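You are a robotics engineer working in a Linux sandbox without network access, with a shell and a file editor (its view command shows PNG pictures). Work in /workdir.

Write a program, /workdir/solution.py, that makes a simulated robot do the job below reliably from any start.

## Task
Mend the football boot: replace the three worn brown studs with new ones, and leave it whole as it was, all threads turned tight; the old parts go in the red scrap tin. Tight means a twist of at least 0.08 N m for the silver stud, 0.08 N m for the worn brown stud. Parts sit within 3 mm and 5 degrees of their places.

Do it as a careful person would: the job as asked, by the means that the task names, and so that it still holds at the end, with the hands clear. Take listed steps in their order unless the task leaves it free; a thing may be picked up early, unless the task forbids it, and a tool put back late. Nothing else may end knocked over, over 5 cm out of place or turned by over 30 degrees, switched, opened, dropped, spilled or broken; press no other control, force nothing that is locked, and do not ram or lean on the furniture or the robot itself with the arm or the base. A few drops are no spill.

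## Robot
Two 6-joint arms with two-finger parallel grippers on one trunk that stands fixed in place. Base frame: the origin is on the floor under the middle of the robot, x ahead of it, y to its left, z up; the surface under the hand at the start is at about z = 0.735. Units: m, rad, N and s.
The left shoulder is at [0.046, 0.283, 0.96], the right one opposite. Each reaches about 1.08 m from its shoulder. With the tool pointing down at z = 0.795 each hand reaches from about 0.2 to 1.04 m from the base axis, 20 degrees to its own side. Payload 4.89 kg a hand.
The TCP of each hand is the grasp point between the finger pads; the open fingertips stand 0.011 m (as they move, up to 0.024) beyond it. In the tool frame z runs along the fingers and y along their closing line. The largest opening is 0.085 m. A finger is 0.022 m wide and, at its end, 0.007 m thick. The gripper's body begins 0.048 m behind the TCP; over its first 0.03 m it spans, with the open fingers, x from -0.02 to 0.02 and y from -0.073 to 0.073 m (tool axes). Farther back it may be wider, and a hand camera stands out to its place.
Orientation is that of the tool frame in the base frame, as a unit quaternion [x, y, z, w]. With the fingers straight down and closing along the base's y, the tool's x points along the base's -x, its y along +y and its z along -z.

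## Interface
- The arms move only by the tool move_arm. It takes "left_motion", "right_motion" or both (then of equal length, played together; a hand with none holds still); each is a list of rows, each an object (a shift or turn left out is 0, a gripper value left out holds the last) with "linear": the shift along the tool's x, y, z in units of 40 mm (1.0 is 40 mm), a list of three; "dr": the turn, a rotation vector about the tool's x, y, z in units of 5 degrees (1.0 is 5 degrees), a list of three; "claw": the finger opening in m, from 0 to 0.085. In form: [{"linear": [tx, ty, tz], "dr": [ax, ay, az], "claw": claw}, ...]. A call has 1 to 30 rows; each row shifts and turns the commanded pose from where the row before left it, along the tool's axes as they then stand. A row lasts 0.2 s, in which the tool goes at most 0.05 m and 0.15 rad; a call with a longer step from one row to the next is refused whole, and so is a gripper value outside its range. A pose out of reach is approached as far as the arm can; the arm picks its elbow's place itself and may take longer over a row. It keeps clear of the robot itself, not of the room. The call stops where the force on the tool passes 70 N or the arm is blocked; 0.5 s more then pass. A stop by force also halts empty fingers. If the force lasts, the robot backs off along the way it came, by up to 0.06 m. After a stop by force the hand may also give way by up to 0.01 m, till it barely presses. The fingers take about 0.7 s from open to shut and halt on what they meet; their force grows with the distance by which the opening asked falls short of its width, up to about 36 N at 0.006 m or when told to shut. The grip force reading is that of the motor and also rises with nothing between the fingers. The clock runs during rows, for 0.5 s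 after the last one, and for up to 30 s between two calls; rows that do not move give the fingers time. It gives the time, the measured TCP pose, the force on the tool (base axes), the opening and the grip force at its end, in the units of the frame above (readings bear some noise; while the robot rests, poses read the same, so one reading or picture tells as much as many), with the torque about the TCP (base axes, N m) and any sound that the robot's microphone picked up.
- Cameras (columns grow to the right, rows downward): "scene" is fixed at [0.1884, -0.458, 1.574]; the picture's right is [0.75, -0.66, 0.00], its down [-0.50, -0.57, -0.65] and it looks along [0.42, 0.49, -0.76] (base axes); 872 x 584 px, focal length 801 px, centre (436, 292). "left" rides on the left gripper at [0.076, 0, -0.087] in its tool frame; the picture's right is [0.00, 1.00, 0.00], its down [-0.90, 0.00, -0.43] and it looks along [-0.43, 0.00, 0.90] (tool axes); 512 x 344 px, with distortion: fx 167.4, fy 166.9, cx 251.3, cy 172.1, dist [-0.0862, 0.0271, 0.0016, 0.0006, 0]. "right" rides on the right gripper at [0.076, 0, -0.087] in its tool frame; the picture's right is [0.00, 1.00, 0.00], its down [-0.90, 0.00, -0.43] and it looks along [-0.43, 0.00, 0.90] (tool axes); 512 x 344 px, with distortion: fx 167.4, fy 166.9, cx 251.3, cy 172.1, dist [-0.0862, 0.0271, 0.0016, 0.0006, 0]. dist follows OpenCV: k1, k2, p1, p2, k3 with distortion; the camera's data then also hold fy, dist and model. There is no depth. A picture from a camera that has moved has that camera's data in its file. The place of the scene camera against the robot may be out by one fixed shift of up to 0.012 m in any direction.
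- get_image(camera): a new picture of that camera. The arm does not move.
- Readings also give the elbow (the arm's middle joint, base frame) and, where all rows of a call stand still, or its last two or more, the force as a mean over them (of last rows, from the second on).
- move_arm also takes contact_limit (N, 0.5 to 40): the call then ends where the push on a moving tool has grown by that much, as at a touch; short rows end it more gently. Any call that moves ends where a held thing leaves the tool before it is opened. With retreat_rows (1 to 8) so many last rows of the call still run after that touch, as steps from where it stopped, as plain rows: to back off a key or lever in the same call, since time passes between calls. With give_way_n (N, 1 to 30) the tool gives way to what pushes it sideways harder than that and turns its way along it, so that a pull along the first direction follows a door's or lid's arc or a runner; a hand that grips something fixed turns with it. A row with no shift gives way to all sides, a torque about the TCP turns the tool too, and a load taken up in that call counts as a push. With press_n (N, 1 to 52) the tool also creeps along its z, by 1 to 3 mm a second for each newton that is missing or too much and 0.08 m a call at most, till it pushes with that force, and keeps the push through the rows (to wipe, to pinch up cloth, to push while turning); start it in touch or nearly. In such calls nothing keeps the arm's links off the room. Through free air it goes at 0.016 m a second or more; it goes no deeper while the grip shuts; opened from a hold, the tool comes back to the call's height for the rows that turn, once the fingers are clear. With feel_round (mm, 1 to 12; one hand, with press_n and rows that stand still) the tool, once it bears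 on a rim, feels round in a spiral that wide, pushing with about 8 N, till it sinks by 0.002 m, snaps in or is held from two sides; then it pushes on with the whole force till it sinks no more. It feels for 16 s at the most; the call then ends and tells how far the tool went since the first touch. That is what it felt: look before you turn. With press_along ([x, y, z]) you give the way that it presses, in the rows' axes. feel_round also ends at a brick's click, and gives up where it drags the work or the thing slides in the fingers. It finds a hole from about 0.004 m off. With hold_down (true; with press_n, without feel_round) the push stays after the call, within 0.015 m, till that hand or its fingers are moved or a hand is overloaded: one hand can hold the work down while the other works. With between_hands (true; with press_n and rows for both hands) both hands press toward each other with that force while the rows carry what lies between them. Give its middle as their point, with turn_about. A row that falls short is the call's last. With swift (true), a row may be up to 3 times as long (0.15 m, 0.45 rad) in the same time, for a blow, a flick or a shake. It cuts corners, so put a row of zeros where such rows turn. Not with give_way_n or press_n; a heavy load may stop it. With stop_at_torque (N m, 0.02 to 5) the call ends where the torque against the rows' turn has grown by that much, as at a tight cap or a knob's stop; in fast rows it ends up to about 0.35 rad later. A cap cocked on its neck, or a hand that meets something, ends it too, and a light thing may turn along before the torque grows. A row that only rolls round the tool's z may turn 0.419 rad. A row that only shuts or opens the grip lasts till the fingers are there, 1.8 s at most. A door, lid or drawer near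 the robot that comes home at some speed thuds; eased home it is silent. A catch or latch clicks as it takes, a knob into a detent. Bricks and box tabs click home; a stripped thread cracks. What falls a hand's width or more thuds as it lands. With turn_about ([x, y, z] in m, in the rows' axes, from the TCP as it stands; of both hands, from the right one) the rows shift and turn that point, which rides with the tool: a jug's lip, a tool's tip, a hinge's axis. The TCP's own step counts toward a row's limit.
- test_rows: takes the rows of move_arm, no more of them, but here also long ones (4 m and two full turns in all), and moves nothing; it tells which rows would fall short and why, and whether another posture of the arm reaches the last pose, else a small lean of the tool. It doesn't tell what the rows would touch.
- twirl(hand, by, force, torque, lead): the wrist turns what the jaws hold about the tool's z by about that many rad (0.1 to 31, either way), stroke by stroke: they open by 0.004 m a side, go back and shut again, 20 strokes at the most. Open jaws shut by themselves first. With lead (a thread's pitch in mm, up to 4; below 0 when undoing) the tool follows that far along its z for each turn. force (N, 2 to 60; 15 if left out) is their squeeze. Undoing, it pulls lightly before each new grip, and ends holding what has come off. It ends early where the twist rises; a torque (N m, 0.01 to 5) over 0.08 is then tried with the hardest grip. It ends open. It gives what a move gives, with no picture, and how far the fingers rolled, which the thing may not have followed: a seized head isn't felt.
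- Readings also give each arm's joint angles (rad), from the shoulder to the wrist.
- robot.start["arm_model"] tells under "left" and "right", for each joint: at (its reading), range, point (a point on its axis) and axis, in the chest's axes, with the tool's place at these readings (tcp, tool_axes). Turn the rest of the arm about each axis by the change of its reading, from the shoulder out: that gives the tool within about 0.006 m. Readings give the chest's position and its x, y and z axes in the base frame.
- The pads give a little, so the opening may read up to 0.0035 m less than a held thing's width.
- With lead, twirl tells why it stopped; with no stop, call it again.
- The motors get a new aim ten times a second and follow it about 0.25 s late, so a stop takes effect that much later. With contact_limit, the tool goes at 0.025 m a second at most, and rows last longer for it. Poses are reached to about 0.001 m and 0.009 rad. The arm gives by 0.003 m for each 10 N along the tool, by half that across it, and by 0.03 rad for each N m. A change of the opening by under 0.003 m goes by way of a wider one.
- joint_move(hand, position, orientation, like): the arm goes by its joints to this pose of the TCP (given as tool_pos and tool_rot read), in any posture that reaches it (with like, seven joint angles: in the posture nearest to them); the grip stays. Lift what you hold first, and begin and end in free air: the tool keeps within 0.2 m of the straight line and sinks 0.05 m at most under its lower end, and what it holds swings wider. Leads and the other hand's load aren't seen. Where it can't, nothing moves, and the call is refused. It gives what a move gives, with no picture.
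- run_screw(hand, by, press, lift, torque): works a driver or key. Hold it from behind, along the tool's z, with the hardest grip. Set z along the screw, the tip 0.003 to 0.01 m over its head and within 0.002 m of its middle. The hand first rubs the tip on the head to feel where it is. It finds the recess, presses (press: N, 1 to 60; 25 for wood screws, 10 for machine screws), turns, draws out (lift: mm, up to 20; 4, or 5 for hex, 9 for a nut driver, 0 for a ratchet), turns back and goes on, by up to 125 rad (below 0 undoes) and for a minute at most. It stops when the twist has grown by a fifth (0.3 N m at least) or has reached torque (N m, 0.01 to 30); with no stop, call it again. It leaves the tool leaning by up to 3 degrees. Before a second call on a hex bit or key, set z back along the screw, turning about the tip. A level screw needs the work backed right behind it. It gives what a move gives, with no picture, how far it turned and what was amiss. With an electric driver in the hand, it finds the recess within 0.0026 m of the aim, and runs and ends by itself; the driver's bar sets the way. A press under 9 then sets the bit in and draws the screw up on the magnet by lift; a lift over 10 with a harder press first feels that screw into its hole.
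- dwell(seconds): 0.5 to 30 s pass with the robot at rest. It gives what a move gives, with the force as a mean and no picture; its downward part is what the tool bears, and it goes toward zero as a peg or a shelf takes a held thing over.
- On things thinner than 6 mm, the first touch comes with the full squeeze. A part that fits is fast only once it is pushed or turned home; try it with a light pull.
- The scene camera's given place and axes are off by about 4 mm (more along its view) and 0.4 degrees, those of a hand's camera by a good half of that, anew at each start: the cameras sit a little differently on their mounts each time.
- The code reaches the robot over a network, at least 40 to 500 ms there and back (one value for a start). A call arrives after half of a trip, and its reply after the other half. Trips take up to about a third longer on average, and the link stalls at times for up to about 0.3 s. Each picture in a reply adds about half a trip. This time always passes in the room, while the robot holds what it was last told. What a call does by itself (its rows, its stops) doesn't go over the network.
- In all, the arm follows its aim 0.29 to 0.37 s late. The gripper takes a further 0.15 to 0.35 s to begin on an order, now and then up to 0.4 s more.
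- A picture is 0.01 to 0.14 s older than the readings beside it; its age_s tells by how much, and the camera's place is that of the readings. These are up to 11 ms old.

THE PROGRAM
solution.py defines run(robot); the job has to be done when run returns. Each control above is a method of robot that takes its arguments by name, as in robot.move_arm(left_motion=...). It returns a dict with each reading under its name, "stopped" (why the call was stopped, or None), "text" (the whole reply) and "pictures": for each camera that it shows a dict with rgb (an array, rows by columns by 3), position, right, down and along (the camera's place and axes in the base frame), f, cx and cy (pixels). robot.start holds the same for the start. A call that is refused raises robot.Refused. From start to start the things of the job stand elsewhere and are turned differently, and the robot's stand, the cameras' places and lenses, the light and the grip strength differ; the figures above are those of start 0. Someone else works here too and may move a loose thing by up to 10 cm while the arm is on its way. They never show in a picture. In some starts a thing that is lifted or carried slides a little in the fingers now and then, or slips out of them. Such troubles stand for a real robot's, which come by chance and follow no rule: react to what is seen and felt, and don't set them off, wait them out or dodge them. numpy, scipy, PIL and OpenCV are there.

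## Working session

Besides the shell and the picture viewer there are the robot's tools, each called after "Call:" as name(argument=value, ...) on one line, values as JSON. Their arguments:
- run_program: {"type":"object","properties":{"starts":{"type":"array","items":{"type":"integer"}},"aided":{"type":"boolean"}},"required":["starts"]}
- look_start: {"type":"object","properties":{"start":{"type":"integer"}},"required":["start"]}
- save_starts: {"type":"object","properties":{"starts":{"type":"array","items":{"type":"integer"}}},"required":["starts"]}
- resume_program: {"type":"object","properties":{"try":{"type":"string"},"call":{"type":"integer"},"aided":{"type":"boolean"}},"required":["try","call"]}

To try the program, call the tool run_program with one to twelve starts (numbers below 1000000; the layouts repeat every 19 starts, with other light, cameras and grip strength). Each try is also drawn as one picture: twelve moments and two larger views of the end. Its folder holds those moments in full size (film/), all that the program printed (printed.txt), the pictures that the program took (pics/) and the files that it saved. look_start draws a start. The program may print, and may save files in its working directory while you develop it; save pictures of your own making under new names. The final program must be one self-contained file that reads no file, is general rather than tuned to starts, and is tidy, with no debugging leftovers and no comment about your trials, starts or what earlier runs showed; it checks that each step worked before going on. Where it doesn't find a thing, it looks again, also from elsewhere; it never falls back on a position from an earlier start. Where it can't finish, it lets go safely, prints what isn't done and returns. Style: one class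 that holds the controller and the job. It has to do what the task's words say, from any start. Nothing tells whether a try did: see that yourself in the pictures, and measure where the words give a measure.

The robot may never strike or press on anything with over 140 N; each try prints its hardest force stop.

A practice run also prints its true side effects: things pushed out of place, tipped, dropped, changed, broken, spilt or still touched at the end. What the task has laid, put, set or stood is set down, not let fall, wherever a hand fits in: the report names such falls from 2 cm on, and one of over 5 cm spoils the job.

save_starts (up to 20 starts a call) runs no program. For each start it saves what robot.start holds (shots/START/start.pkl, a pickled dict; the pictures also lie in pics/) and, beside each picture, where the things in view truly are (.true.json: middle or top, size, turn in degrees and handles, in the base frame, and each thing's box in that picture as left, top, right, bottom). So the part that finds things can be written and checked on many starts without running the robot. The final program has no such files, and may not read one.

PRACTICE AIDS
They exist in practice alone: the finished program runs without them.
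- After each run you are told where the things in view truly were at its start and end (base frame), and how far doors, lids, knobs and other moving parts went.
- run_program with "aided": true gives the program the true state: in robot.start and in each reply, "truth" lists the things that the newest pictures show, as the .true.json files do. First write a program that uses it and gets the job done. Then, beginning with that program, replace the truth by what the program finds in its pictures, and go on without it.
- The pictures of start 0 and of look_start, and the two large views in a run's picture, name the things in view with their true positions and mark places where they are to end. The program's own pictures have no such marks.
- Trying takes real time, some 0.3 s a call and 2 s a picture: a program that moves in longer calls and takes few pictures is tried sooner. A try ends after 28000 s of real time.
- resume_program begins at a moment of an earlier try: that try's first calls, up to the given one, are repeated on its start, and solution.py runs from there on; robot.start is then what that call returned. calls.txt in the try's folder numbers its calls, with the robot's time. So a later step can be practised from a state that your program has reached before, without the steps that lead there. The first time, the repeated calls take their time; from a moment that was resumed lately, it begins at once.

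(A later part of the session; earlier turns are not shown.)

View /workdir/dev/m.png

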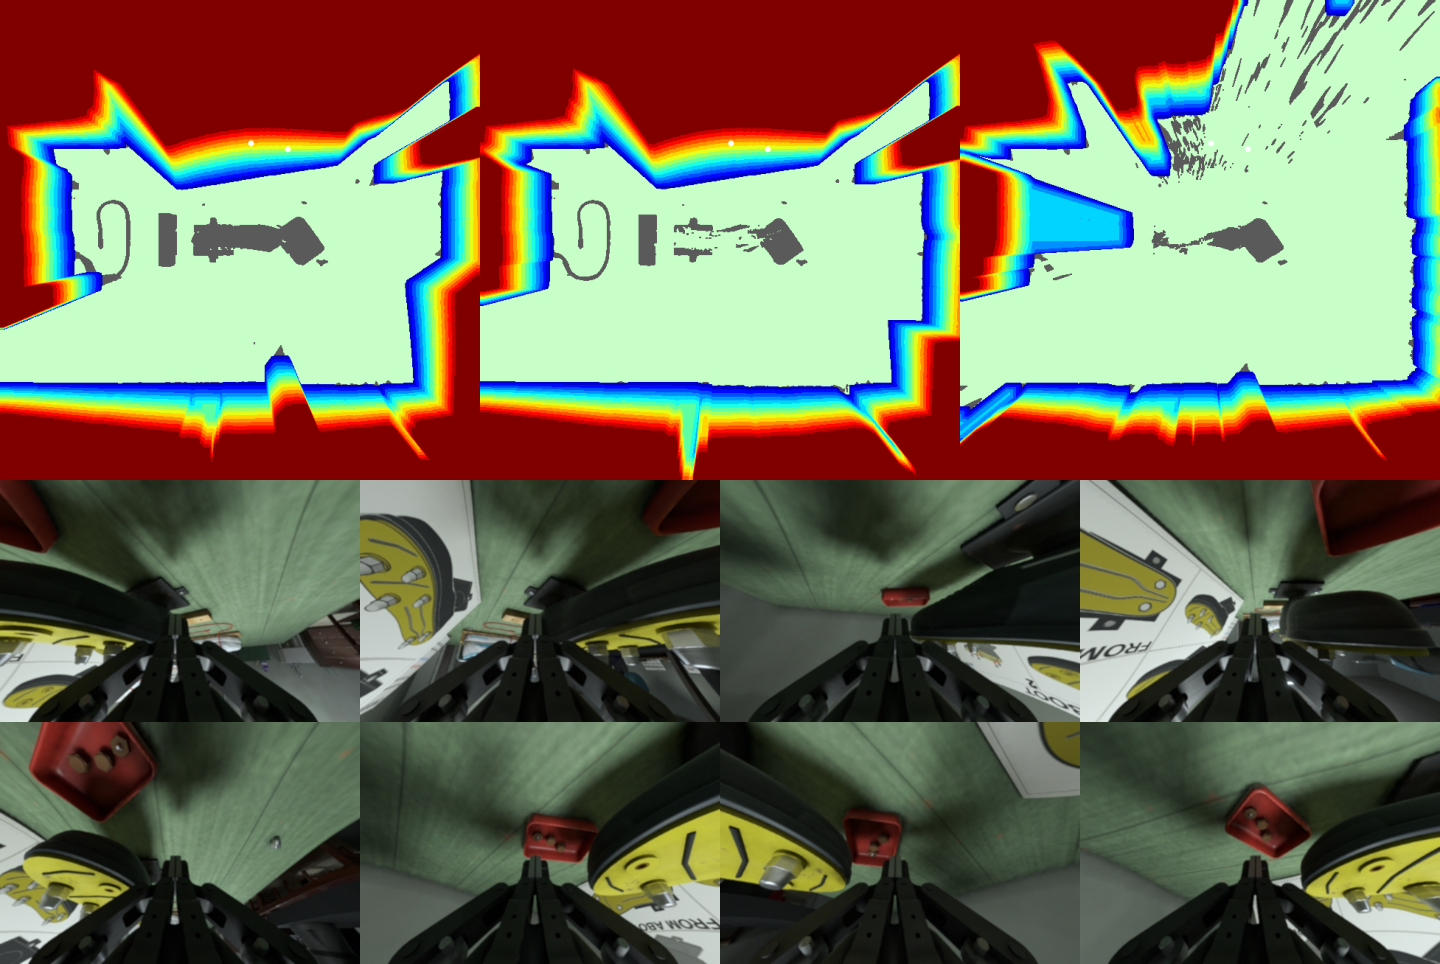

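```bash
cd /workdir/dev; wc -l parts/*.py; cat parts/00_head.py parts/10_class.py parts/20_see.py parts/30_room.py
```

```text
  199 parts/00_head.py
  217 parts/10_class.py
  178 parts/20_see.py
  146 parts/30_room.py
  141 parts/40_studs.py
   91 parts/50_job.py
  274 parts/60_work.py
  114 parts/70_mend.py
    3 parts/90_run.py
 1363 total
"""Mends the football boot: the worn brown studs go into the scrap tin, new ones are screwed in."""
from types import SimpleNamespace as Record

import cv2
import numpy as np
from scipy import ndimage, optimize, spatial
from scipy.spatial.transform import Rotation

MM = 0.001
DEG = np.pi / 180
UP = np.array([0.0, 0.0, 1.0])
TABLE = 0.735

# The boot on its last, in mm along it (towards the toe) and across it.
SOLE_HEIGHT = 109.3 * MM
OUTLINE = np.array([(-133, -1, 1), (-128, -20, 20), (-118, -29, 30), (-100, -35, 36), (-80, -36, 37),
                    (-35, -37, 35), (0, -43, 40), (20, -45, 45), (50, -47, 49), (70, -44, 49),
                    (90, -37, 45), (110, -24, 36), (124, -7, 23), (130, 7, 9)]) * MM
SOLE = np.array([(u, v, 0) for u, *edges in OUTLINE for v in edges])
UPPER = spatial.ConvexHull(SOLE[:, :2] * (1.02, 1)).equations
UNDERSIDE = np.array([(-10, 20, 100, 130), (30, 43, 61, 80)]) * MM
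SHOULDER = 16 * MM
SOCKETS = np.array([(-98, 21, 0), (-98, -21, 0), (24, 29, 0), (24, -29, 0),
                    (80, 28, 0), (80, -22, 0)]) * MM
WAIST = np.array([-35, 0, 0]) * MM
BOSS = 3 * MM
STAND_AT = np.array([-70, 0, 0]) * MM
STAND = np.array([(112, 96, 9), (24, 134, 9), (64, 50, 35)]) * MM
TIN = np.array([80, 110, 28]) * MM
TIN_WALL = 4 * MM
HOLDER = np.array([44, 140, 20]) * MM
STOREYS = np.arange(0, 281, 20) * MM

# A stud, measured along its axis from the end of its shank.
SHANK = 5.4 * MM
HEX_MIDDLE = 9.2 * MM
HEX_TOP = 13 * MM
LENGTH = {"silver": 22.4 * MM, "brown": 15.5 * MM}
FLATS = 16 * MM
PITCH = 0.8 * MM / (2 * np.pi)
UPRIGHT, LEANING, LEVEL, ON_CONE, HEAD_DOWN = np.array([0, 41, 90, 108, 180]) * DEG
RESTING = {"silver": (UPRIGHT, LEANING, LEVEL, ON_CONE, HEAD_DOWN),
           "brown": (UPRIGHT, LEANING, LEVEL, HEAD_DOWN)}

FINGERTIP = 23.5 * MM
PAD = 11 * MM
CAMERA = np.array([76, 0, -87]) * MM
SWING = 0.47
GRIP_HEIGHT = 30.8 * MM
OPEN = 27 * MM
RUN = 90 * MM
STROKE = 300 * DEG
THREAD = 2140 * DEG
TIGHT = 0.18

WORN = 3
TRIES = 4
LIKELY, CERTAIN = 0.25, 1.0
LEAST_MATCH = {"silver": 0.4, "brown": 0.6}
SEARCH_RINGS = (0.14, 0.0, 0.28, 0.42)


def rot(vector):
    return Rotation.from_rotvec(vector).as_matrix()


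def spin(angle):
    """Turns about z, one for each angle."""
    return rot(np.multiply.outer(angle, UP))


def tool_axes(yaw, pitch=0.0):
    """Fingers down and the camera's side facing yaw; pitch lifts that side."""
    return spin(yaw) @ np.diag([1.0, -1.0, -1.0]) @ rot(np.multiply.outer(pitch, (0.0, 1.0, 0.0)))


def unit(vector):
    return vector / np.linalg.norm(vector, axis=-1, keepdims=True)


def wrap(angle, period=2 * np.pi):
    return (angle + period / 2) % period - period / 2


def combos(*ranges):
    """All combinations of the given values, one to a row."""
    return np.stack(np.meshgrid(*ranges, indexing="ij"), -1).reshape(-1, len(ranges))


def ramp(value, low, high):
    return np.clip((value - low) / (high - low), 0, 1)


def ring(radius, height, count):
    angle = np.arange(count) * 2 * np.pi / count
    return np.column_stack([radius * np.cos(angle), radius * np.sin(angle), np.full(count, height)])


def box(size):
    return combos((-0.5, 0.5), (-0.5, 0.5), (0, 1)) * size


def placed(thing, points):
    """Takes points from a thing's own frame to the base frame."""
    return thing.at + np.asarray(points) @ spin(thing.yaw).T


def within(thing, points):
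    """Takes points from the base frame to a thing's own."""
    return (points - thing.at) @ spin(thing.yaw)


def block(at, yaw, size, shape="box"):
    return Record(at=np.array(at, float), yaw=yaw, size=np.array(size, float), shape=shape)


def off_boot(local):
    """How far points in the boot's frame lie outside its outline; negative within."""
    return (local[..., :2] @ UPPER[:, :2].T + UPPER[:, 2]).max(-1)


def distance(solid, points):
    """How far points lie outside an upright solid; negative within."""
    local = within(solid, points)
    x, y, over = np.moveaxis(np.abs(local - UP * solid.size / 2) - solid.size / 2, -1, 0)
    if solid.shape in ("boot", "overhang"):
        side = off_boot(local) - 2 * MM
        if solid.shape == "overhang":
            under = np.interp(local[..., 0], *UNDERSIDE) + (side + SHOULDER).clip(0, SHOULDER)
            over = np.maximum(over, under - local[..., 2])
    elif solid.shape == "round":
        side = np.hypot(local[..., 0], local[..., 1]) - solid.size[0] / 2
    elif solid.shape == "hollow":
        side = np.abs(np.maximum(x, y) + TIN_WALL / 2) - TIN_WALL / 2
        side = np.minimum(side, 4 * side)
    else:
        side = np.where((x > 0) & (y > 0), np.hypot(x, y), np.maximum(x, y))
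    return np.where((side > 0) & (over > 0), np.hypot(side, over), np.maximum(side, over))


def stud_faces(kind):
    """Corners, faces and normals of a stud's shank, hexagon and cone, about the hexagon's middle."""
    top = 4.9 * MM if kind == "silver" else 6 * MM
    pieces = []
    for (r0, z0), (r1, z1), count in (((2.5 * MM, 0), (2.5 * MM, SHANK), 12),
                                      ((9.2 * MM, SHANK), (9.2 * MM, HEX_TOP), 6),
                                      ((7.2 * MM, HEX_TOP), (top, LENGTH[kind]), 18)):
        corners = np.vstack([ring(r0, z0 - HEX_MIDDLE, count), ring(r1, z1 - HEX_MIDDLE, count)])
        low = np.arange(count)
        sides = np.column_stack([np.roll(low, 1), low, low + count, np.roll(low, 1) + count])
        edges = np.diff(corners[sides], axis=1)
        normals = np.vstack([-UP, UP, unit(np.cross(edges[:, 0], edges[:, 1]))])
        pieces.append((corners, [low, low + count, *sides], normals))
    return pieces


def stud_corners(kind):
    return np.vstack([corners for corners, _, _ in stud_faces(kind)])


def stud_axes(tilt, yaw):
    """Axes of a stud that rests with its cone tilted towards yaw; x runs through two corners."""
    return spin(yaw) @ rot((0, tilt, 0)) @ spin(np.pi / 2)


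def rest_height(kind, tilt):
    """How high the middle of a resting stud's hexagon is."""
    return -(stud_corners(kind) @ stud_axes(tilt, 0)[2]).min()


def pad_reach(gap):
    """How far the fingertips stand beyond the TCP."""
    return np.interp(gap, (0.016, 0.03, 0.05, 0.085), (FINGERTIP, 0.0231, 0.021, 0.011))


def gripper_parts(gap):
    """The fingers, the body and the camera as convex clouds of points in the tool frame."""
    g, tip = gap / 2 / MM, pad_reach(gap) / MM
    # Two cross-sections of each part: z, x from, x to, y from, y to.
    halves = [((tip, -11, 11, g, g + 7), (tip - 7, -11, 11, g, g + 7)),
              ((tip - 7, -11, 11, g, g + 14), (tip - 40, -11, 11, g, g + 14)),
              ((tip - 40, -13, 13, g, g + 16), (tip - 48, -14, 14, g, g + 33)),
              ((tip - 48, -14, 14, g, g + 33), (tip - 63, -20, 20, g, g + 37)),
              ((tip - 63, -20, 20, 0, g + 37), (-75, -20, 20, 0, 63 + g / 4)),
              ((-75, -20, 20, 0, 63 + g / 4), (-106, -31, 31, 0, 45)),
              ((-106, -38, 38, 0, 38), (-190, -42, 42, 0, 42)),
              ((-87, -55, -31, 0, 17), (-125, -55, -31, 0, 17)),
              ((-87, 85, 88, 0, 12), (-97, 65, 93, 0, 12)),
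              ((-97, 65, 93, 0, 12), (-111, 68, 99, 0, 12)),
              ((-111, 68, 99, 0, 12), (-125, 37, 80, 0, 12))]
    mix = combos(np.linspace(0, 1, 4), np.linspace(0, 1, 4), np.linspace(0, 1, 3))
    parts = []
    for near, far in np.array(halves):
        z, x0, x1, y0, y1 = (near + mix[:, :1] * (far - near)).T
        cloud = np.column_stack([x0 + mix[:, 1] * (x1 - x0), y0 + mix[:, 2] * (y1 - y0), z]) * MM
        parts += [cloud, cloud * (1, -1, 1)]
    return parts


class Cobbler:
    def __init__(self, robot):
        self.robot = robot
        self.state = dict(robot.start)
        self.arms = {hand: self.measure_arm(hand) for hand in ("left", "right")}
        self.hand = self.arm = self.aim = self.entry = None
        self.mount = np.zeros(6)
        self.table_tint = {}
        self.table = TABLE
        self.boot = self.tin = self.holder = self.floor_plan = None
        self.sockets, self.loose = [], []
        self.missed, self.failed, self.filled = [], [], []
        self.scrapped = 0
        self.searches = {"silver": 0, "brown": 0, "tin": 0}
        self.held = None
        self.unsure = self.checked = False

    # ---- The arm

    def measure_arm(self, hand):
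        """Reads the lengths of an arm's links from its model."""
        model = self.state["arm_model"][hand]
        chest, axes = np.array(self.state["chest position"]), np.array(self.state["chest axes"])
        point, axis = chest + model["point"] @ axes, model["axis"] @ axes
        tcp, tool = chest + model["tcp"] @ axes, (model["tool_axes"] @ axes).T
        length = (tcp - point[5]) @ tool[:, 2]
        wrist = tcp - length * tool[:, 2]
        upper, fore, link = (np.linalg.norm(np.cross(a - b, axis[1])) for a, b in
                             ((point[1], point[3]), (point[3], point[4]), (point[5], wrist)))
        arm = Record(base=point[0], offset=(wrist - point[0]) @ axis[1], reach=upper + fore,
                     link=link, length=length, sense=np.sign(axis[6] @ tool[:, 2]), zero=0.0,
                     limit=model["range"][6][1] - 0.06)
        arm.zero = arm.sense * model["at"][6] - self.posture(tcp, tool, arm).roll
        return arm

    def posture(self, position, axes, arm=None):
        """The reach to spare, the wrist's roll and the places of the wrist joints at tool poses."""
        arm = arm or self.arm
        wrist = position - arm.length * axes[..., 2]
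        x, y, _ = np.moveaxis(wrist - arm.base, -1, 0)
        radius = np.sqrt(np.maximum(x * x + y * y - arm.offset ** 2, 1e-6))
        heading = np.arctan2(y, x) - np.arctan2(arm.offset, radius)
        side = np.stack([-np.sin(heading), np.cos(heading), 0 * heading], -1)
        link = unit(np.cross(axes[..., 2], side))
        knee = wrist - arm.link * link
        forearm = knee - arm.offset * side
        roll = np.arctan2((link * axes[..., 1]).sum(-1), -(link * axes[..., 0]).sum(-1))
        return Record(spare=arm.reach - np.linalg.norm(forearm - arm.base, axis=-1),
                      roll=wrap(arm.zero + roll), joints=np.stack([wrist, knee, forearm], -2))

    def feasible(self, position, axes):
        posture = self.posture(position, axes)
        return (posture.spare > 3 * MM) & (np.abs(posture.roll) < self.arm.limit)

    def rolled(self, position, roll):
        """Axes with the fingers straight down and the wrist at the given roll."""
        return tool_axes(0) @ spin(roll - self.posture(position, tool_axes(0)).roll)

    def leaned(self, position, axes):
        """Leans the tool back towards the shoulder as far as it takes to reach a position."""
        hinge = unit(np.cross(position - self.arm.base, UP))
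        for _ in range(25):
            if self.posture(position, axes).spare > 5 * MM:
                break
            axes = rot(2 * DEG * hinge) @ axes
        return axes

    def use(self, hand):
        self.hand, self.arm = hand, self.arms[hand]
        self.aim = self.pose()

    def reading(self, name):
        return np.array(self.state[f"{self.hand}_{name}"])

    def pose(self, hand=None):
        hand = hand or self.hand
        return (np.array(self.state[hand + "_tool_pos"]),
                Rotation.from_quat(self.state[hand + "_tool_rot"]).as_matrix())

    def path(self, start, goal, step=45 * MM):
        """Poses from one to another, rolling the way that the wrist's range allows."""
        swing = np.cross(start[1][:, 2], goal[1][:, 2])
        sine = np.linalg.norm(swing)
        swing *= np.arctan2(sine, start[1][:, 2] @ goal[1][:, 2]) / max(sine, 1e-9)
        twist = Rotation.from_matrix((rot(swing) @ start[1]).T @ goal[1]).as_rotvec()[2]
        allowed = self.posture(*goal).roll - self.posture(*start).roll
        twist = allowed + wrap(twist - allowed)
        shift = goal[0] - start[0]
        count = int(max(np.linalg.norm(shift) / step, np.hypot(np.linalg.norm(swing), twist) / 0.14)) + 1
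        return [(start[0] + shift * part, rot(swing * part) @ start[1] @ spin(twist * part))
                for part in np.arange(1, count + 1) / count]

    def follow(self, poses, claw=None, **options):
        """Runs through poses. Returns why the arm stopped early, if it did."""
        for first in range(0, len(poses), 30):
            start, rows = self.aim, []
            for position, axes in poses[first:first + 30]:
                turn = Rotation.from_matrix(self.aim[1].T @ axes).as_rotvec()
                rows.append({"linear": ((position - self.aim[0]) @ self.aim[1] / 0.04).tolist(),
                             "dr": (turn / (5 * DEG)).tolist()})
                self.aim = position, axes
            if claw is not None:
                rows[0]["claw"] = claw
            try:
                self.state.update(self.robot.move_arm(**{self.hand + "_motion": rows}, **options))
            except self.robot.Refused as reason:
                self.aim = start
                raise RuntimeError(f"a move was refused: {reason}") from reason
            stopped, reached = self.state["stopped"], self.pose()
            way = self.aim[0] - start[0]
            if stopped and "row's line" in stopped and way.any():
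                self.aim = start[0] + way * ((reached[0] - start[0]) @ way) / (way @ way), reached[1]
            elif stopped or np.linalg.norm(reached[0] - self.aim[0]) > 9 * MM:
                self.aim = reached
            if self.held and (self.reading("finger_gap") < 0.25 * FLATS or "left the tool" in str(stopped)):
                self.held = None
                raise RuntimeError("the stud slipped out of the fingers")
            if stopped:
                return stopped
        return None

    def move(self, position, axes=None, step=45 * MM, **options):
        goal = position, self.aim[1] if axes is None else axes
        return self.follow(self.path(self.aim, goal, step), **options)

    def shift(self, rise, step=45 * MM, **options):
        return self.move(self.aim[0] + UP * rise, step=step, **options)

    def trim(self, position, **options):
        """Takes out what is left of the arm's error."""
        for gain in (1.0, 0.7, 0.7):
            error = position - self.pose()[0]
            if np.linalg.norm(error) < 0.7 * MM or self.move(self.aim[0] + gain * error, **options):
                break

    def lower(self, position, rise, way=UP):
        """Comes down a line on a position from rise above it. Returns what is left if it touches."""
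        def left():
            return (self.pose()[0] - position) @ way

        for height in np.linspace(rise, 0, int(rise / (16 * MM)) + 2)[1:]:
            self.trim(position + way * left())
            if self.move(self.aim[0] + way * (height - left()), step=3 * MM, contact_limit=2.5):
< truncated lines 354-490 >
...:
            return lit * ramp(blue + 0.6 * red, -0.08, -0.24) * ramp(red, 0.04, 0.1)
        if name == "red":
            return lit * ramp(red, 0.5, 0.7)
        warm = lit * ramp(blue, 0, -0.05) * ramp(red, 0.75, 0.6)
        if name == "wood":
            return warm * ramp(red, 0.1, 0.2) * ramp(blue + 0.6 * red, -0.1, -0.02)
        return warm * ramp(red, 0.21, 0.3)

    @staticmethod
    def cast(sheet, points):
        """The rows and columns of a sheet in which points appear."""
        corner, rays = sheet.points[0, 0], points - sheet.eye
        scale = (corner[2] - sheet.eye[2]) / np.minimum(rays[..., 2:], -0.01)
        return (sheet.eye[:2] + rays[..., :2] * scale - corner[:2]) / sheet.step

    def paint(self, sheet, image, points, value):
        """Fills the silhouette of a convex body."""
        cells = np.rint(16 * self.cast(sheet, points)[:, ::-1]).astype(np.int32)
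        cv2.fillConvexPoly(image, cv2.convexHull(np.ascontiguousarray(cells)), value, shift=4)

    def covered(self, sheets, evidence, bodies):
        """The evidence that lies within the silhouettes of each convex body, as an area."""
        ways = ring(1, 0, 24)[:, :2]
        along = ((np.arange(6) + 0.5) / 6)[:, None]
        total = 0
        for sheet, votes in zip(sheets, evidence):
            shadow = self.cast(sheet, bodies)
            hull = np.take_along_axis(shadow, (shadow @ ways.T).argmax(1)[..., None], 1)
            edge = np.roll(hull, -1, 1) - hull
            rows, columns = np.moveaxis(hull[:, :, None] + along * edge[:, :, None], -1, 0)
            middle = 0 * rows + rows.mean((1, 2), keepdims=True)
            running = np.pad(np.cumsum(votes, 0) - votes / 2, ((0, 0), (1, 1)))
            at_edge, at_middle = (ndimage.map_coordinates(running, [row, columns + 1], order=1, mode="nearest")
                                  for row in (rows, middle))
            total = total + ((at_edge - at_middle).mean(2) * edge[..., 1]).sum(1) * sheet.step ** 2
        return total

    def fit(self, sheets, evidence, body, seeds, stride):
        """Lays a convex body where it covers most evidence. Seeds are rows of x, y, z and yaw."""
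        def best(poses):
            scores = np.concatenate([
                self.covered(sheets, evidence,
                             batch[:, None, :3] + body @ spin(batch[:, 3]).transpose(0, 2, 1))
                for batch in np.array_split(poses, len(poses) // 1000 + 1)])
            return poses[scores.argmax()], scores.max()

        pose, score = best(seeds)
        moves = combos((0, -1, 1), (0, -1, 1), [0], np.array([0, -1, 1]) / np.abs(body).max())
        while stride > 0.1 * MM:
            better, gain = best(pose + moves * stride)
            if gain > score + 1e-9:
                pose, score = better, gain
            else:
                stride /= 2
        return Record(at=pose[:3], yaw=pose[3], score=score / len(sheets))

    def locate(self, views, name, body, middle, span, yaw=None):
        """Finds a large thing of the named colour whose foot is level with middle; given a yaw, close to there."""
        top = middle + UP * body[:, 2].max()
        sheets = [self.overhead(view, top, span, max(span / 200, MM)) for view in views]
        own = [self.colour(sheet, name) for sheet in sheets]
        other = [sheet.shown if name == "yellow" else self.colour(sheet, "table") for sheet in sheets]
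        evidence = [mine - (1 - mine) * theirs for mine, theirs in zip(own, other)]
        if yaw is not None:
            return self.fit(sheets, evidence, body, np.append(middle, yaw)[None], 2 * MM)
        skip = round(12 * MM / sheets[0].step)
        dense = ndimage.uniform_filter(np.sum(evidence, 0), 3 * skip)[::skip, ::skip].ravel()
        spots = sheets[0].points[::skip, ::skip].reshape(-1, 3)[np.argsort(-dense)[:300]]
        seeds = [(x, y, middle[2], turn) for x, y, _ in spots for turn in np.arange(0, 360, 15) * DEG]
        thing = self.fit(sheets, evidence, body, np.array(seeds), 8 * MM)
        thing.match = thing.score / cv2.contourArea(cv2.convexHull(body[:, :2].astype(np.float32)))
        return thing

    def find_boot(self, views, middle, span):
        return self.locate(views, "yellow", SOLE, np.append(middle[:2], self.table + SOLE_HEIGHT), span)

    def calibrate(self, views):
        """Finds how the hand camera sits on its mount: all views must agree on the sole's lines."""
        local = combos(np.arange(-120, 121, 1.0), np.arange(-45, 46, 1.0), [0]) * MM
        inside = off_boot(local) < -12 * MM
        flat = np.linalg.norm(local[:, None] - SOCKETS, axis=2).min(1) > 16 * MM
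        points = placed(self.boot, local[inside & flat])
        expected = np.repeat([2 * MM, 0.25 * DEG], 3)

        def read(images):
            return np.array([ndimage.map_coordinates(image, self.project(view, points).T[::-1], order=1)
                             for view, image in zip(views, images)])

        def disagreement(scaled, images, shown):
            self.mount = scaled * expected
            values = read(images) * shown
            values /= np.sqrt((values ** 2).sum(1) / (shown.sum(1) + 1))[:, None] + 1e-6
            mean = values.sum(0) / np.maximum(shown.sum(0), 1)
            return np.append((values - mean)[shown], 3 * scaled)

        lines = [cv2.morphologyEx(view.layers[..., 2].copy(), cv2.MORPH_BLACKHAT, np.ones((7, 7)))
                 for view in views]
        for blur in (3, 1):
            images = [ndimage.gaussian_filter(image.astype(float), blur) for image in lines]
            shown = read([view.layers[..., 3] for view in views]) > 0.99
            answer = optimize.least_squares(disagreement, self.mount / expected, loss="soft_l1",
                                            f_scale=0.5, max_nfev=20, args=(images, shown))
            self.mount = answer.x * expected

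    def find_brown(self, views, foot):
        """Measures a brown stud that stands near foot; match tells how much of it is there."""
        sheets = [self.overhead(view, foot + UP * HEX_TOP, 24 * MM, 0.5 * MM) for view in views]
        evidence = [2 * self.colour(sheet, "brown") - sheet.shown for sheet in sheets]
        body = stud_corners("brown") + UP * HEX_MIDDLE
        ticks = np.arange(-6, 7, 2) * MM
        seeds = combos(foot[0] + ticks, foot[1] + ticks, [foot[2]], np.arange(0, 60, 15) * DEG)
        stud = self.fit(sheets, evidence, body, seeds, MM)
        stud.match = stud.score / FLATS ** 2
        return stud

    # ---- Room for the hand

    def solids(self, but=None, overhang=False):
        """All known things as upright solids. The space under the boot is free if it is an overhang."""
        sole = self.table + SOLE_HEIGHT
        foot = Record(at=self.boot.at - UP * SOLE_HEIGHT, yaw=self.boot.yaw)
        solids = [block(foot.at, foot.yaw, (0.27, 0.1, SOLE_HEIGHT), "overhang" if overhang else "boot")]
        solids += [block(placed(foot, STAND_AT), foot.yaw, size) for size in STAND]
        for socket in self.sockets:
            if socket is not but and socket.has:
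                at = np.append(socket.at[:2], sole)
                solids += [block(at, 0, (19 * MM, 19 * MM, 12 * MM), "round"),
                           block(at, 0, (12 * MM, 12 * MM, LENGTH[socket.has] - 2 * MM), "round")]
        solids += [block(np.append(stud.at[:2], stud.face.level), 0, np.array([22, 22, 23]) * MM, "round")
                   for stud in self.loose if stud is not but]
        if self.holder:
            solids.append(block(self.holder.at, self.holder.yaw, HOLDER))
        if self.tin:
            solids.append(block(self.tin.at, self.tin.yaw, TIN, "hollow"))
        return solids

    def clearance(self, points, solids, caution=0.0):
        """Distance from the solids and, less the caution, from whatever else stands on the bench."""
        nearest = np.full(points.shape[:-1], 0.1)
        if self.floor_plan:
            height = points[..., 2] - self.table
            level = np.searchsorted(STOREYS, height).clip(1, len(STOREYS)) - 1
            beside = self.floor_plan.clutter[(level, *self.plan_cells(points))]
            nearest = np.minimum(nearest, np.maximum(beside, height - STOREYS[-1]) - caution)
        for solid in solids:
            close = points[..., 2] < solid.at[2] + solid.size[2] + 0.075
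            for axis in (0, 1):
                close &= np.abs(points[..., axis] - solid.at[axis]) < np.hypot(*solid.size[:2]) / 2 + 0.075
            nearest[close] = np.minimum(nearest[close], distance(solid, points[close]))
        return nearest

    def plan_cells(self, points):
        cells = np.rint((points[..., :2] - self.floor_plan.corner) / self.floor_plan.step).astype(int)
        return tuple(np.moveaxis(cells.clip(0, len(self.floor_plan.bare) - 1), -1, 0))

    def room(self, poses, gap, solids, caution=0.0):
        """The least clearance of hand and wrist at each pose; only the pads may near the table."""
        positions, axes = map(np.array, zip(*poses))
        parts = gripper_parts(gap)
        if self.held:
            parts.insert(0, self.held.at + ring(9 * MM, 0, 6))
        cloud = np.vstack(parts)
        points = positions[:, None] + cloud @ axes.transpose(0, 2, 1)
        joints = self.posture(positions, axes).joints
        return np.minimum.reduce([self.clearance(points, solids, caution).min(1),
                                  points[:, cloud[:, 2] < -10 * MM, 2].min(1) - self.table,
                                  self.clearance(joints, solids).min(1) - 0.06,
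                                  joints[..., 2].min(1) - self.table - 0.07,
                                  SWING - np.abs(joints[..., 1] - self.boot.at[1]).max(1)])

    def roomiest(self, stages, cost, least, ample, solids):
        """The choice with most room, less its cost, or None; more room than ample is no gain.

        Each stage holds a position and axes for every choice."""
        reached = np.all([self.feasible(*stage) for stage in stages], 0)
        order = [i for i in np.argsort(cost) if reached[i]]
        best, index = -np.inf, None
        for batch in np.array_split(order, len(order) // 40 + 1):
            if not len(batch) or ample - cost[batch[0]] <= best:
                break
            room = np.full(len(batch), ample)
            for at, axes in stages:
                if len(batch):
                    room = np.minimum(room, self.room(zip(at[batch], axes[batch]), OPEN, solids))
                    batch, room = batch[room >= least], room[room >= least]
            merit = room - cost[batch] + 20 * np.minimum(room - 2 * MM, 0)
            if merit.max(initial=-np.inf) > best:
                best, index = merit.max(), batch[merit.argmax()]
        return index

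    @staticmethod
    def way_in(positions, axes, run):
        """The stages of entering poses with a run, from the last to the first."""
        steps = [(0, 0)] + [(0.3, 0), (0.6, 0), (1, 0), (1, 0.5), (1, 1)] * (run > 0)
        return [(positions + run * (up * UP - back * axes[..., 2]), axes) for back, up in steps]

    def roll_cost(self, positions, axes):
        return 0.1 * MM * np.abs(self.posture(positions, axes).roll - self.posture(*self.aim).roll)

    def map_table(self, views):
        """Maps the bare table. Other large things are taken to rise as steeply as a propped leaflet."""
        middle = self.boot.at - UP * SOLE_HEIGHT
        sheets = [self.overhead(view, middle, 0.65, 2 * MM) for view in views]
        bare = np.max([self.colour(sheet, "table") for sheet in sheets], 0) > 0.5
        points, step, size = sheets[0].points, sheets[0].step, len(bare)
        known = ndimage.binary_fill_holes(np.min([distance(solid, points) for solid in self.solids()], 0) < 0.02)
        clutter = cv2.morphologyEx((~bare & ~known).astype(np.float32), cv2.MORPH_OPEN, np.ones((15, 15)))
        hidden = sum(cv2.warpAffine(clutter, cv2.getRotationMatrix2D((size // 2,) * 2, 0, 1 / part),
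                                    clutter.shape) for part in np.linspace(0.005, 1, 200)) / 200
        height = 2 * hidden * np.linalg.norm(points - middle, axis=2)
        height = np.maximum(height, ndimage.maximum_filter(height, 9) - 20 * MM)

        def away(taken):
            return step * (ndimage.distance_transform_edt(~taken) - ndimage.distance_transform_edt(taken))

        self.floor_plan = Record(corner=points[0, 0, :2], step=step,
                                 clutter=np.array([away(height > level + MM) for level in STOREYS]),
                                 bare=away(ndimage.binary_opening(~bare, np.ones((2, 2)))))

    def viewpoints(self, target, count, but=None, heights=(0.045, 0.085, 0.165), pitches=(20, 0, -20, -35)):
        """Poses close to a place from which the camera sees it from different sides."""
        aims = np.array([(-0.22, -0.49, 1), (-0.22, 0.49, 1), (0.1, 0, 1)])
        yaw, which, height, pitch = combos(np.arange(0, 360, 15) * DEG, range(len(aims)), heights,
                                           np.array(pitches) * DEG).T
        axes = tool_axes(yaw, pitch)
        rays = -unit(np.einsum("nij,nj->ni", axes, aims[which.astype(int)]))
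        away = (height + axes[:, 2] @ CAMERA) / rays[:, 2]
        positions = target + rays * away[:, None] - axes @ CAMERA
        sight = target + rays[:, None] * np.linspace(0.018, away, 40).T[..., None]
        view = np.minimum(self.clearance(sight, self.solids(but, overhang=True)).min(1), 10 * MM)
        good = self.feasible(positions, axes)
        if good.any():
            poses = zip(positions[good], axes[good])
            good[good] = self.room(poses, FLATS * bool(self.held), self.solids(), 0.02) > 9 * MM
        merit = 200 * view - 10 * away - 0.5 * np.abs(pitch) - 2 * ramp(rays[:, 2], 0.8, 0.55)
        chosen, roll, last = [], self.posture(positions, axes).roll, self.posture(*self.aim).roll
        for _ in range(count if good.any() else 0):
            apart = np.min([np.linalg.norm(rays - rays[i], axis=1) for i in chosen] or [0], 0)
            score = merit + 3 * np.minimum(apart, 0.75) - 0.1 * np.abs(roll - last)
            chosen.append(np.where(good, score, -np.inf).argmax())
            last = roll[chosen[-1]]
        return [(positions[i], axes[i]) for i in chosen]

    def snap(self, camera=None):
        camera = camera or self.hand
        self.state.update(self.robot.get_image(camera=camera))
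        return self.develop(camera, self.state["pictures"][camera])

    def look_at(self, target, count, but=None, **choices):
        poses = self.viewpoints(target, count, but, **choices)
        if not poses:
            raise RuntimeError("there is no room for a closer look")
        return self.views_from(poses)

    def views_from(self, poses):
        views = []
        for position, axes in poses:
            self.travel(position, axes, None if self.held else 0.0)
            views.append(self.snap())
        return views
```

```bash
cd /workdir/dev; cat parts/40_studs.py parts/50_job.py
```

```text
    # ---- Loose studs

    def faces(self):
        """Where a stud can come to rest: on the table, on the sole or on the holder.

        The contrast is how a stud differs from the face in red and in blue."""
        both = "silver", "brown"
        faces = [Record(level=self.table, rim=None, contrast=(0.22, 0.22), kinds=both),
                 Record(level=self.boot.at[2], rim=placed(self.boot, SOLE * (0.98, 0.88, 1)),
                        contrast=(0.25, 0.6), kinds=both)]
        if self.holder:
            faces.append(Record(level=self.table + HOLDER[2], rim=placed(self.holder, box(HOLDER)[1::2]),
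                                contrast=(-0.3, 0.3), kinds=["silver"]))
        return faces

    def unhidden(self, sheet, face, solids):
        """Where a sheet shows a face, or something on it that is as small as a stud."""
        if face.rim is None:
            free = (self.colour(sheet, "red") < 0.3).astype(np.uint8)
        else:
            free = np.zeros(sheet.red.shape, np.uint8)
            self.paint(sheet, free, face.rim, 1)
        free &= sheet.shown
        for solid in solids:
            if solid.at[2] + solid.size[2] > face.level + 2 * MM:
                under = SOLE + np.outer(np.interp(SOLE[:, 0], *UNDERSIDE), UP)
                upper = np.vstack([under * (1, 0.6, 1), under + UP * SHOULDER, SOLE + UP * SOLE_HEIGHT])
                self.paint(sheet, free, placed(solid, upper if solid.shape == "boot" else box(solid.size)), 0)
        if face.rim is None:
            disc = cv2.getStructuringElement(cv2.MORPH_ELLIPSE, (2 * round(15 * MM / sheet.step) + 1,) * 2)
            free -= cv2.morphologyEx(free * (np.hypot(sheet.red, 0.7 * sheet.blue) > 0.1), cv2.MORPH_OPEN, disc)
        return ndimage.minimum_filter(free, 2 * round(2.5 * MM / sheet.step) + 1) > 0

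    @staticmethod
    def off_tint(sheet, face, free):
        """Red and blue against the surface close by, in parts of the face's contrast."""
        size = 2 * round(18 * MM / sheet.step) + 1
        layers = np.dstack([sheet.red, sheet.blue, (sheet.light - 4) / 2])
        layers[~free] = np.median(layers[free], 0) if free.any() else 0
        usual = cv2.medianBlur((128 + 100 * layers).clip(0, 255).round().astype(np.uint8), size) / 100 - 1.28
        red, blue, light = np.moveaxis(layers - usual, 2, 0)
        if face.rim is not None:
            # Black lines and holes are grey too.
            blue = blue * ramp(light, -0.35, -0.2)
        return red / face.contrast[0], blue / face.contrast[1]

    def spot_studs(self, views, face):
        """Small things on a face that may be studs; the score tells how likely each is."""
        middle, span = (self.boot.at, 0.6) if face.rim is None else (face.rim.mean(0), 0.15)
        middle = np.append(middle[:2], face.level + HEX_TOP)
        solids, sums, weight = self.solids(), dict.fromkeys(face.kinds, 0), 0.3
        for view in views:
            sheet = self.overhead(view, middle, span, 1.5 * MM)
            free = self.unhidden(sheet, face, solids)
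            seen = [ndimage.uniform_filter(free.astype(float), size) for size in (9, 27)]
            trust = seen[0] ** 2 * unit(sheet.eye - sheet.points)[..., 2] ** 4
            weight = weight + trust
            red, blue = self.off_tint(sheet, face, free)
            evidence = {"brown": free * self.colour(sheet, "brown")}
            if face.rim is None:
                evidence["brown"] *= ramp(red, 0.9, 1.6)
                evidence["silver"] = ramp(np.minimum(red, 2 * blue), 0.1, 0.55)
            else:
                # The brass of an empty socket is yellower than a worn stud.
                evidence["brown"] *= ramp(sheet.blue, -0.45, -0.3)
                evidence["silver"] = ramp(np.maximum(red * (face.contrast[0] < 0), blue), 0.3, 0.8)
                evidence["silver"] *= ramp(sheet.blue, -0.25, -0.1)
            for kind in face.kinds:
                inner, outer = (ndimage.uniform_filter(evidence[kind], size) / (part + 0.05)
                                for size, part in zip((9, 27), seen))
                sums[kind] = sums[kind] + trust * (inner - 1.5 * outer)
        best = np.max(list(sums.values()), 0) / weight
        best *= self.floor_plan.clutter[(0, *self.plan_cells(sheet.points))] > 8 * MM
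        best *= np.interp(np.linalg.norm((sheet.points - self.boot.at)[..., :2], axis=2), (0.32, 0.45), (1, 0.4))
        peaks = np.argwhere((best == ndimage.maximum_filter(best, 17)) & (best > 0.12))
        return [Record(at=sheet.points[cell], face=face, score=best[cell],
                       kind=max(sums, key=lambda kind: sums[kind][cell])) for cell in map(tuple, peaks)]

    def spot_scrap(self, views):
        """The places of the brown studs in the tin, in its own frame."""
        mouth = Record(level=self.table + TIN[2], rim=placed(self.tin, box(TIN)[1::2]))
        votes, weight = 0, 0.2
        for view in views:
            sheet = self.overhead(view, self.tin.at + UP * (TIN_WALL + HEX_TOP), 0.07, MM)
            free = self.unhidden(sheet, mouth, self.solids())
            tint = sheet.blue + 0.3 * sheet.red
            brown = ramp(tint - np.median(tint[free]), -0.12, -0.22) if free.any() else 0
            brown = brown * free * ramp(sheet.red, 0.8, 0.6) * ramp(sheet.red, 0.15, 0.25)
            votes, weight = votes + ndimage.grey_opening(brown, 6), weight + free
        votes = ndimage.gaussian_filter(votes / weight, 4)
        peaks = (votes == ndimage.maximum_filter(votes, 15)) & (votes > 0.25)
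        places = within(self.tin, sheet.points[peaks]) * (1, 1, 0)
        return [place for place in places if (np.abs(place) < TIN / 2 - TIN_WALL).all()]

    def draw_stud(self, sheet, pieces, middle, axes, mirror):
        """How a stud would stand out. A silver one does so where it does not mirror the table."""
        image = np.zeros(sheet.red.shape, np.float32)
        ray = unit(middle - sheet.eye)
        for index in (0, 1, 2) if ray @ axes[:, 2] < 0 else (2, 1, 0):
            corners, faces, normals = pieces[index]
            cells = np.rint(16 * self.cast(sheet, middle + corners @ axes.T)[:, ::-1]).astype(np.int32)
            facing = normals @ (ray @ axes)
            mirrored = ray[2] - 2 * facing * (normals @ axes[2])
            shine = np.interp(mirrored, (-0.9, -0.2, 0.1, 0.9), (0.02, 0.11, 0.4, 1))
            shine = np.minimum(shine, 1 if index else 0.3) if mirror else np.ones(len(faces))
            for face in np.flatnonzero(facing < 0):
                cv2.fillConvexPoly(image, cells[faces[face]], shine[face], shift=4)
        return 1 - np.exp(-3 * cv2.GaussianBlur(image, (0, 0), 1.1 * MM / sheet.step))

    def measure_stud(self, views, stud, span=30 * MM):
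        """Finds just where and how a stud rests near the place where it was thought to be."""
        step, solids = 0.6 * MM, self.solids(stud)
        middle = np.append(stud.at[:2], stud.face.level + HEX_MIDDLE)
        pieces = stud_faces(stud.kind)
        scenes = []
        for view in views:
            sheet = self.overhead(view, middle, span + 21 * MM, step)
            free = self.unhidden(sheet, stud.face, solids)
            evidence = ramp(np.hypot(*np.maximum(self.off_tint(sheet, stud.face, free), 0)), 0.09, 1)
            scenes.append((self.overhead(view, middle, 21 * MM, step), free.astype(np.float32),
                           evidence.astype(np.float32)))
        found = []
        for tilt in RESTING[stud.kind]:
            for yaw in np.arange(0, 60 if np.sin(tilt) < 0.1 else 360, 7.5) * DEG:
                axes = stud_axes(tilt, yaw)
                centre = np.append(middle[:2], stud.face.level + rest_height(stud.kind, tilt))
                gain = expected = 0
                for sheet, free, evidence in scenes:
                    image = self.draw_stud(sheet, pieces, centre, axes, stud.kind == "silver")
                    expected = expected + cv2.matchTemplate(free, image ** 2, cv2.TM_CCORR)
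                    gain = gain + 2 * cv2.matchTemplate(evidence, image, cv2.TM_CCORR)
                gain = gain - expected
                cell = np.unravel_index(gain.argmax(), gain.shape)
                near = tuple(slice(first, first + len(image)) for first in cell)
                present = sum((evidence[near] ** 2).sum() for _, _, evidence in scenes)
                found.append(Record(at=centre + np.append(np.array(cell) * step - span, 0), tilt=tilt,
                                    yaw=yaw, gain=gain[cell],
                                    match=gain[cell] / (max(present, expected[cell]) + 20)))
        # A stud is taken to stand unless another pose fits clearly better.
        return max(found, key=lambda pose: pose.gain * (1.06 if pose.tilt == UPRIGHT else 1))

    # ---- Getting to know the bench

    def begin(self):
        """Finds the boot, chooses the hand that works on it and measures the height of the sole."""
        views = [self.develop(camera, picture) for camera, picture in self.state["pictures"].items()]
        ahead = np.array([0.65, 0, TABLE + SOLE_HEIGHT])
        self.boot = self.find_boot(views, ahead, 0.6)
        near, far = sorted(self.arms, key=lambda hand: np.linalg.norm(self.arms[hand].base - self.boot.at))
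        self.use(far)
        rest = self.arm.base + (0.3, self.arm.offset, 0.33)
        self.move(rest, self.rolled(rest, 0))
        self.use(near)
        for aside in (-0.2, 0.1, -0.05, 0.25):
            over = (self.boot.at if self.boot.match > 0.15 else ahead + (0, aside, 0)) + UP * 0.19
            self.move(over, self.leaned(over, self.rolled(over, 0)), claw=0.0)
            wide = self.snap()
            self.boot = self.find_boot([wide], over, 0.4)
            if self.boot.match > 0.4 and np.linalg.norm((self.boot.at - over)[:2]) < 0.08:
                break
        else:
            raise RuntimeError("the boot was not found")
        waist = placed(self.boot, WAIST)
        self.move(waist + UP * 0.055, self.leaned(waist + UP * 0.055, self.rolled(waist, 0)))
        if not self.shift(-0.05, step=2 * MM, contact_limit=2):
            raise RuntimeError("the sole was not felt where it was seen")
        self.table = self.pose()[0][2] - FINGERTIP - SOLE_HEIGHT
        self.shift(0.06)
        self.boot = self.find_boot([wide], self.boot.at, 0.2)
        views = [wide]
        for height in (0.085, 0.12, 0.16):
            views += self.circle_boot(height)
            self.calibrate(views)
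            self.boot = self.find_boot(views, self.boot.at, 0.2)
            if self.find_sockets(views):
                return self.take_stock(views)
        raise RuntimeError("the worn studs were not found")

    def circle_boot(self, height=0.085):
        """Four views that look down past both ends of the boot on both its sides."""
        poses = []
        for roll in np.array([2.35, 0.8, -0.8, -2.35]) * (1 if self.posture(*self.aim).roll > 0 else -1):
            over = self.boot.at + UP * height
            facing = self.rolled(over, roll)[:, 0] @ spin(self.boot.yaw)[:, 0]
            over = placed(self.boot, (0.05 if facing > 0 else -0.07, 0, height))
            poses.append((over, self.leaned(over, self.rolled(over, roll))))
        return self.views_from(poses)

    def find_sockets(self, views):
        """Tells the brown studs from the silver ones and, if all are seen, sets the boot's place by them."""
        feet = SOCKETS + UP * (BOSS - SHANK)
        studs = [self.find_brown(views, foot) for foot in placed(self.boot, feet)]
        worn = np.array([stud.match > 0.15 for stud in studs])
        if worn.sum() != WORN:
            return False
        seen, model = np.array([stud.at for stud in studs])[worn], feet[worn]
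        spread = (seen - seen.mean(0)) @ (1, 1j, 0), (model - model.mean(0)) @ (1, -1j, 0)
        self.boot.yaw = np.angle(spread[0] @ spread[1])
        self.boot.at = seen.mean(0) - spin(self.boot.yaw) @ model.mean(0)
        self.sockets = [Record(at=foot, has="brown" if old else "silver", undo=old, tight=False, tries=0,
                               turned=THREAD, yaw=stud.yaw if old else self.boot.yaw)
                        for foot, stud, old in zip(placed(self.boot, feet), studs, worn)]
        return True

    def take_stock(self, views):
        """Finds the tin, the holder, the bare table and all that may be a loose stud."""
        middle = self.boot.at - UP * SOLE_HEIGHT
        holder = self.locate(views, "wood", box(HOLDER), middle, 0.35)
        self.holder = holder if holder.match > 0.25 else None
        self.find_tin(views, middle, 0.42)
        known, self.loose = [stud for stud in self.loose if stud.score == CERTAIN], []
        self.map_table(views)
        self.loose = known + [stud for face in self.faces() for stud in self.spot_studs(views, face)
                              if all(np.linalg.norm(stud.at - other.at) > FLATS for other in known)]

    def find_tin(self, views, middle, span):
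        tin = self.locate(views, "red", box(TIN), middle, span)
        if self.tin:
            tin.yaw = self.tin.yaw + wrap(tin.yaw - self.tin.yaw, np.pi)
        self.tin = tin if tin.match > 0.15 else None

    def survey(self, radius=None):
        """Looks the bench over again; given a radius, also that far round the boot or, if it is 0, under it."""
        views = self.circle_boot()
        if radius:
            for target in self.boot.at + ring(radius, -SOLE_HEIGHT, 8 if radius < 0.3 else 14):
                views += self.views_from(self.viewpoints(target, 1, heights=[0.17], pitches=[0, 20]))
        elif radius is not None:
            for target in placed(self.boot, [(along, 0, HEX_MIDDLE - SOLE_HEIGHT) for along in (0.02, 0.09)]):
                views += self.views_from(self.viewpoints(target, 4, heights=[0.05, 0.09], pitches=[-20, -35, -50]))
        self.take_stock(views)
```

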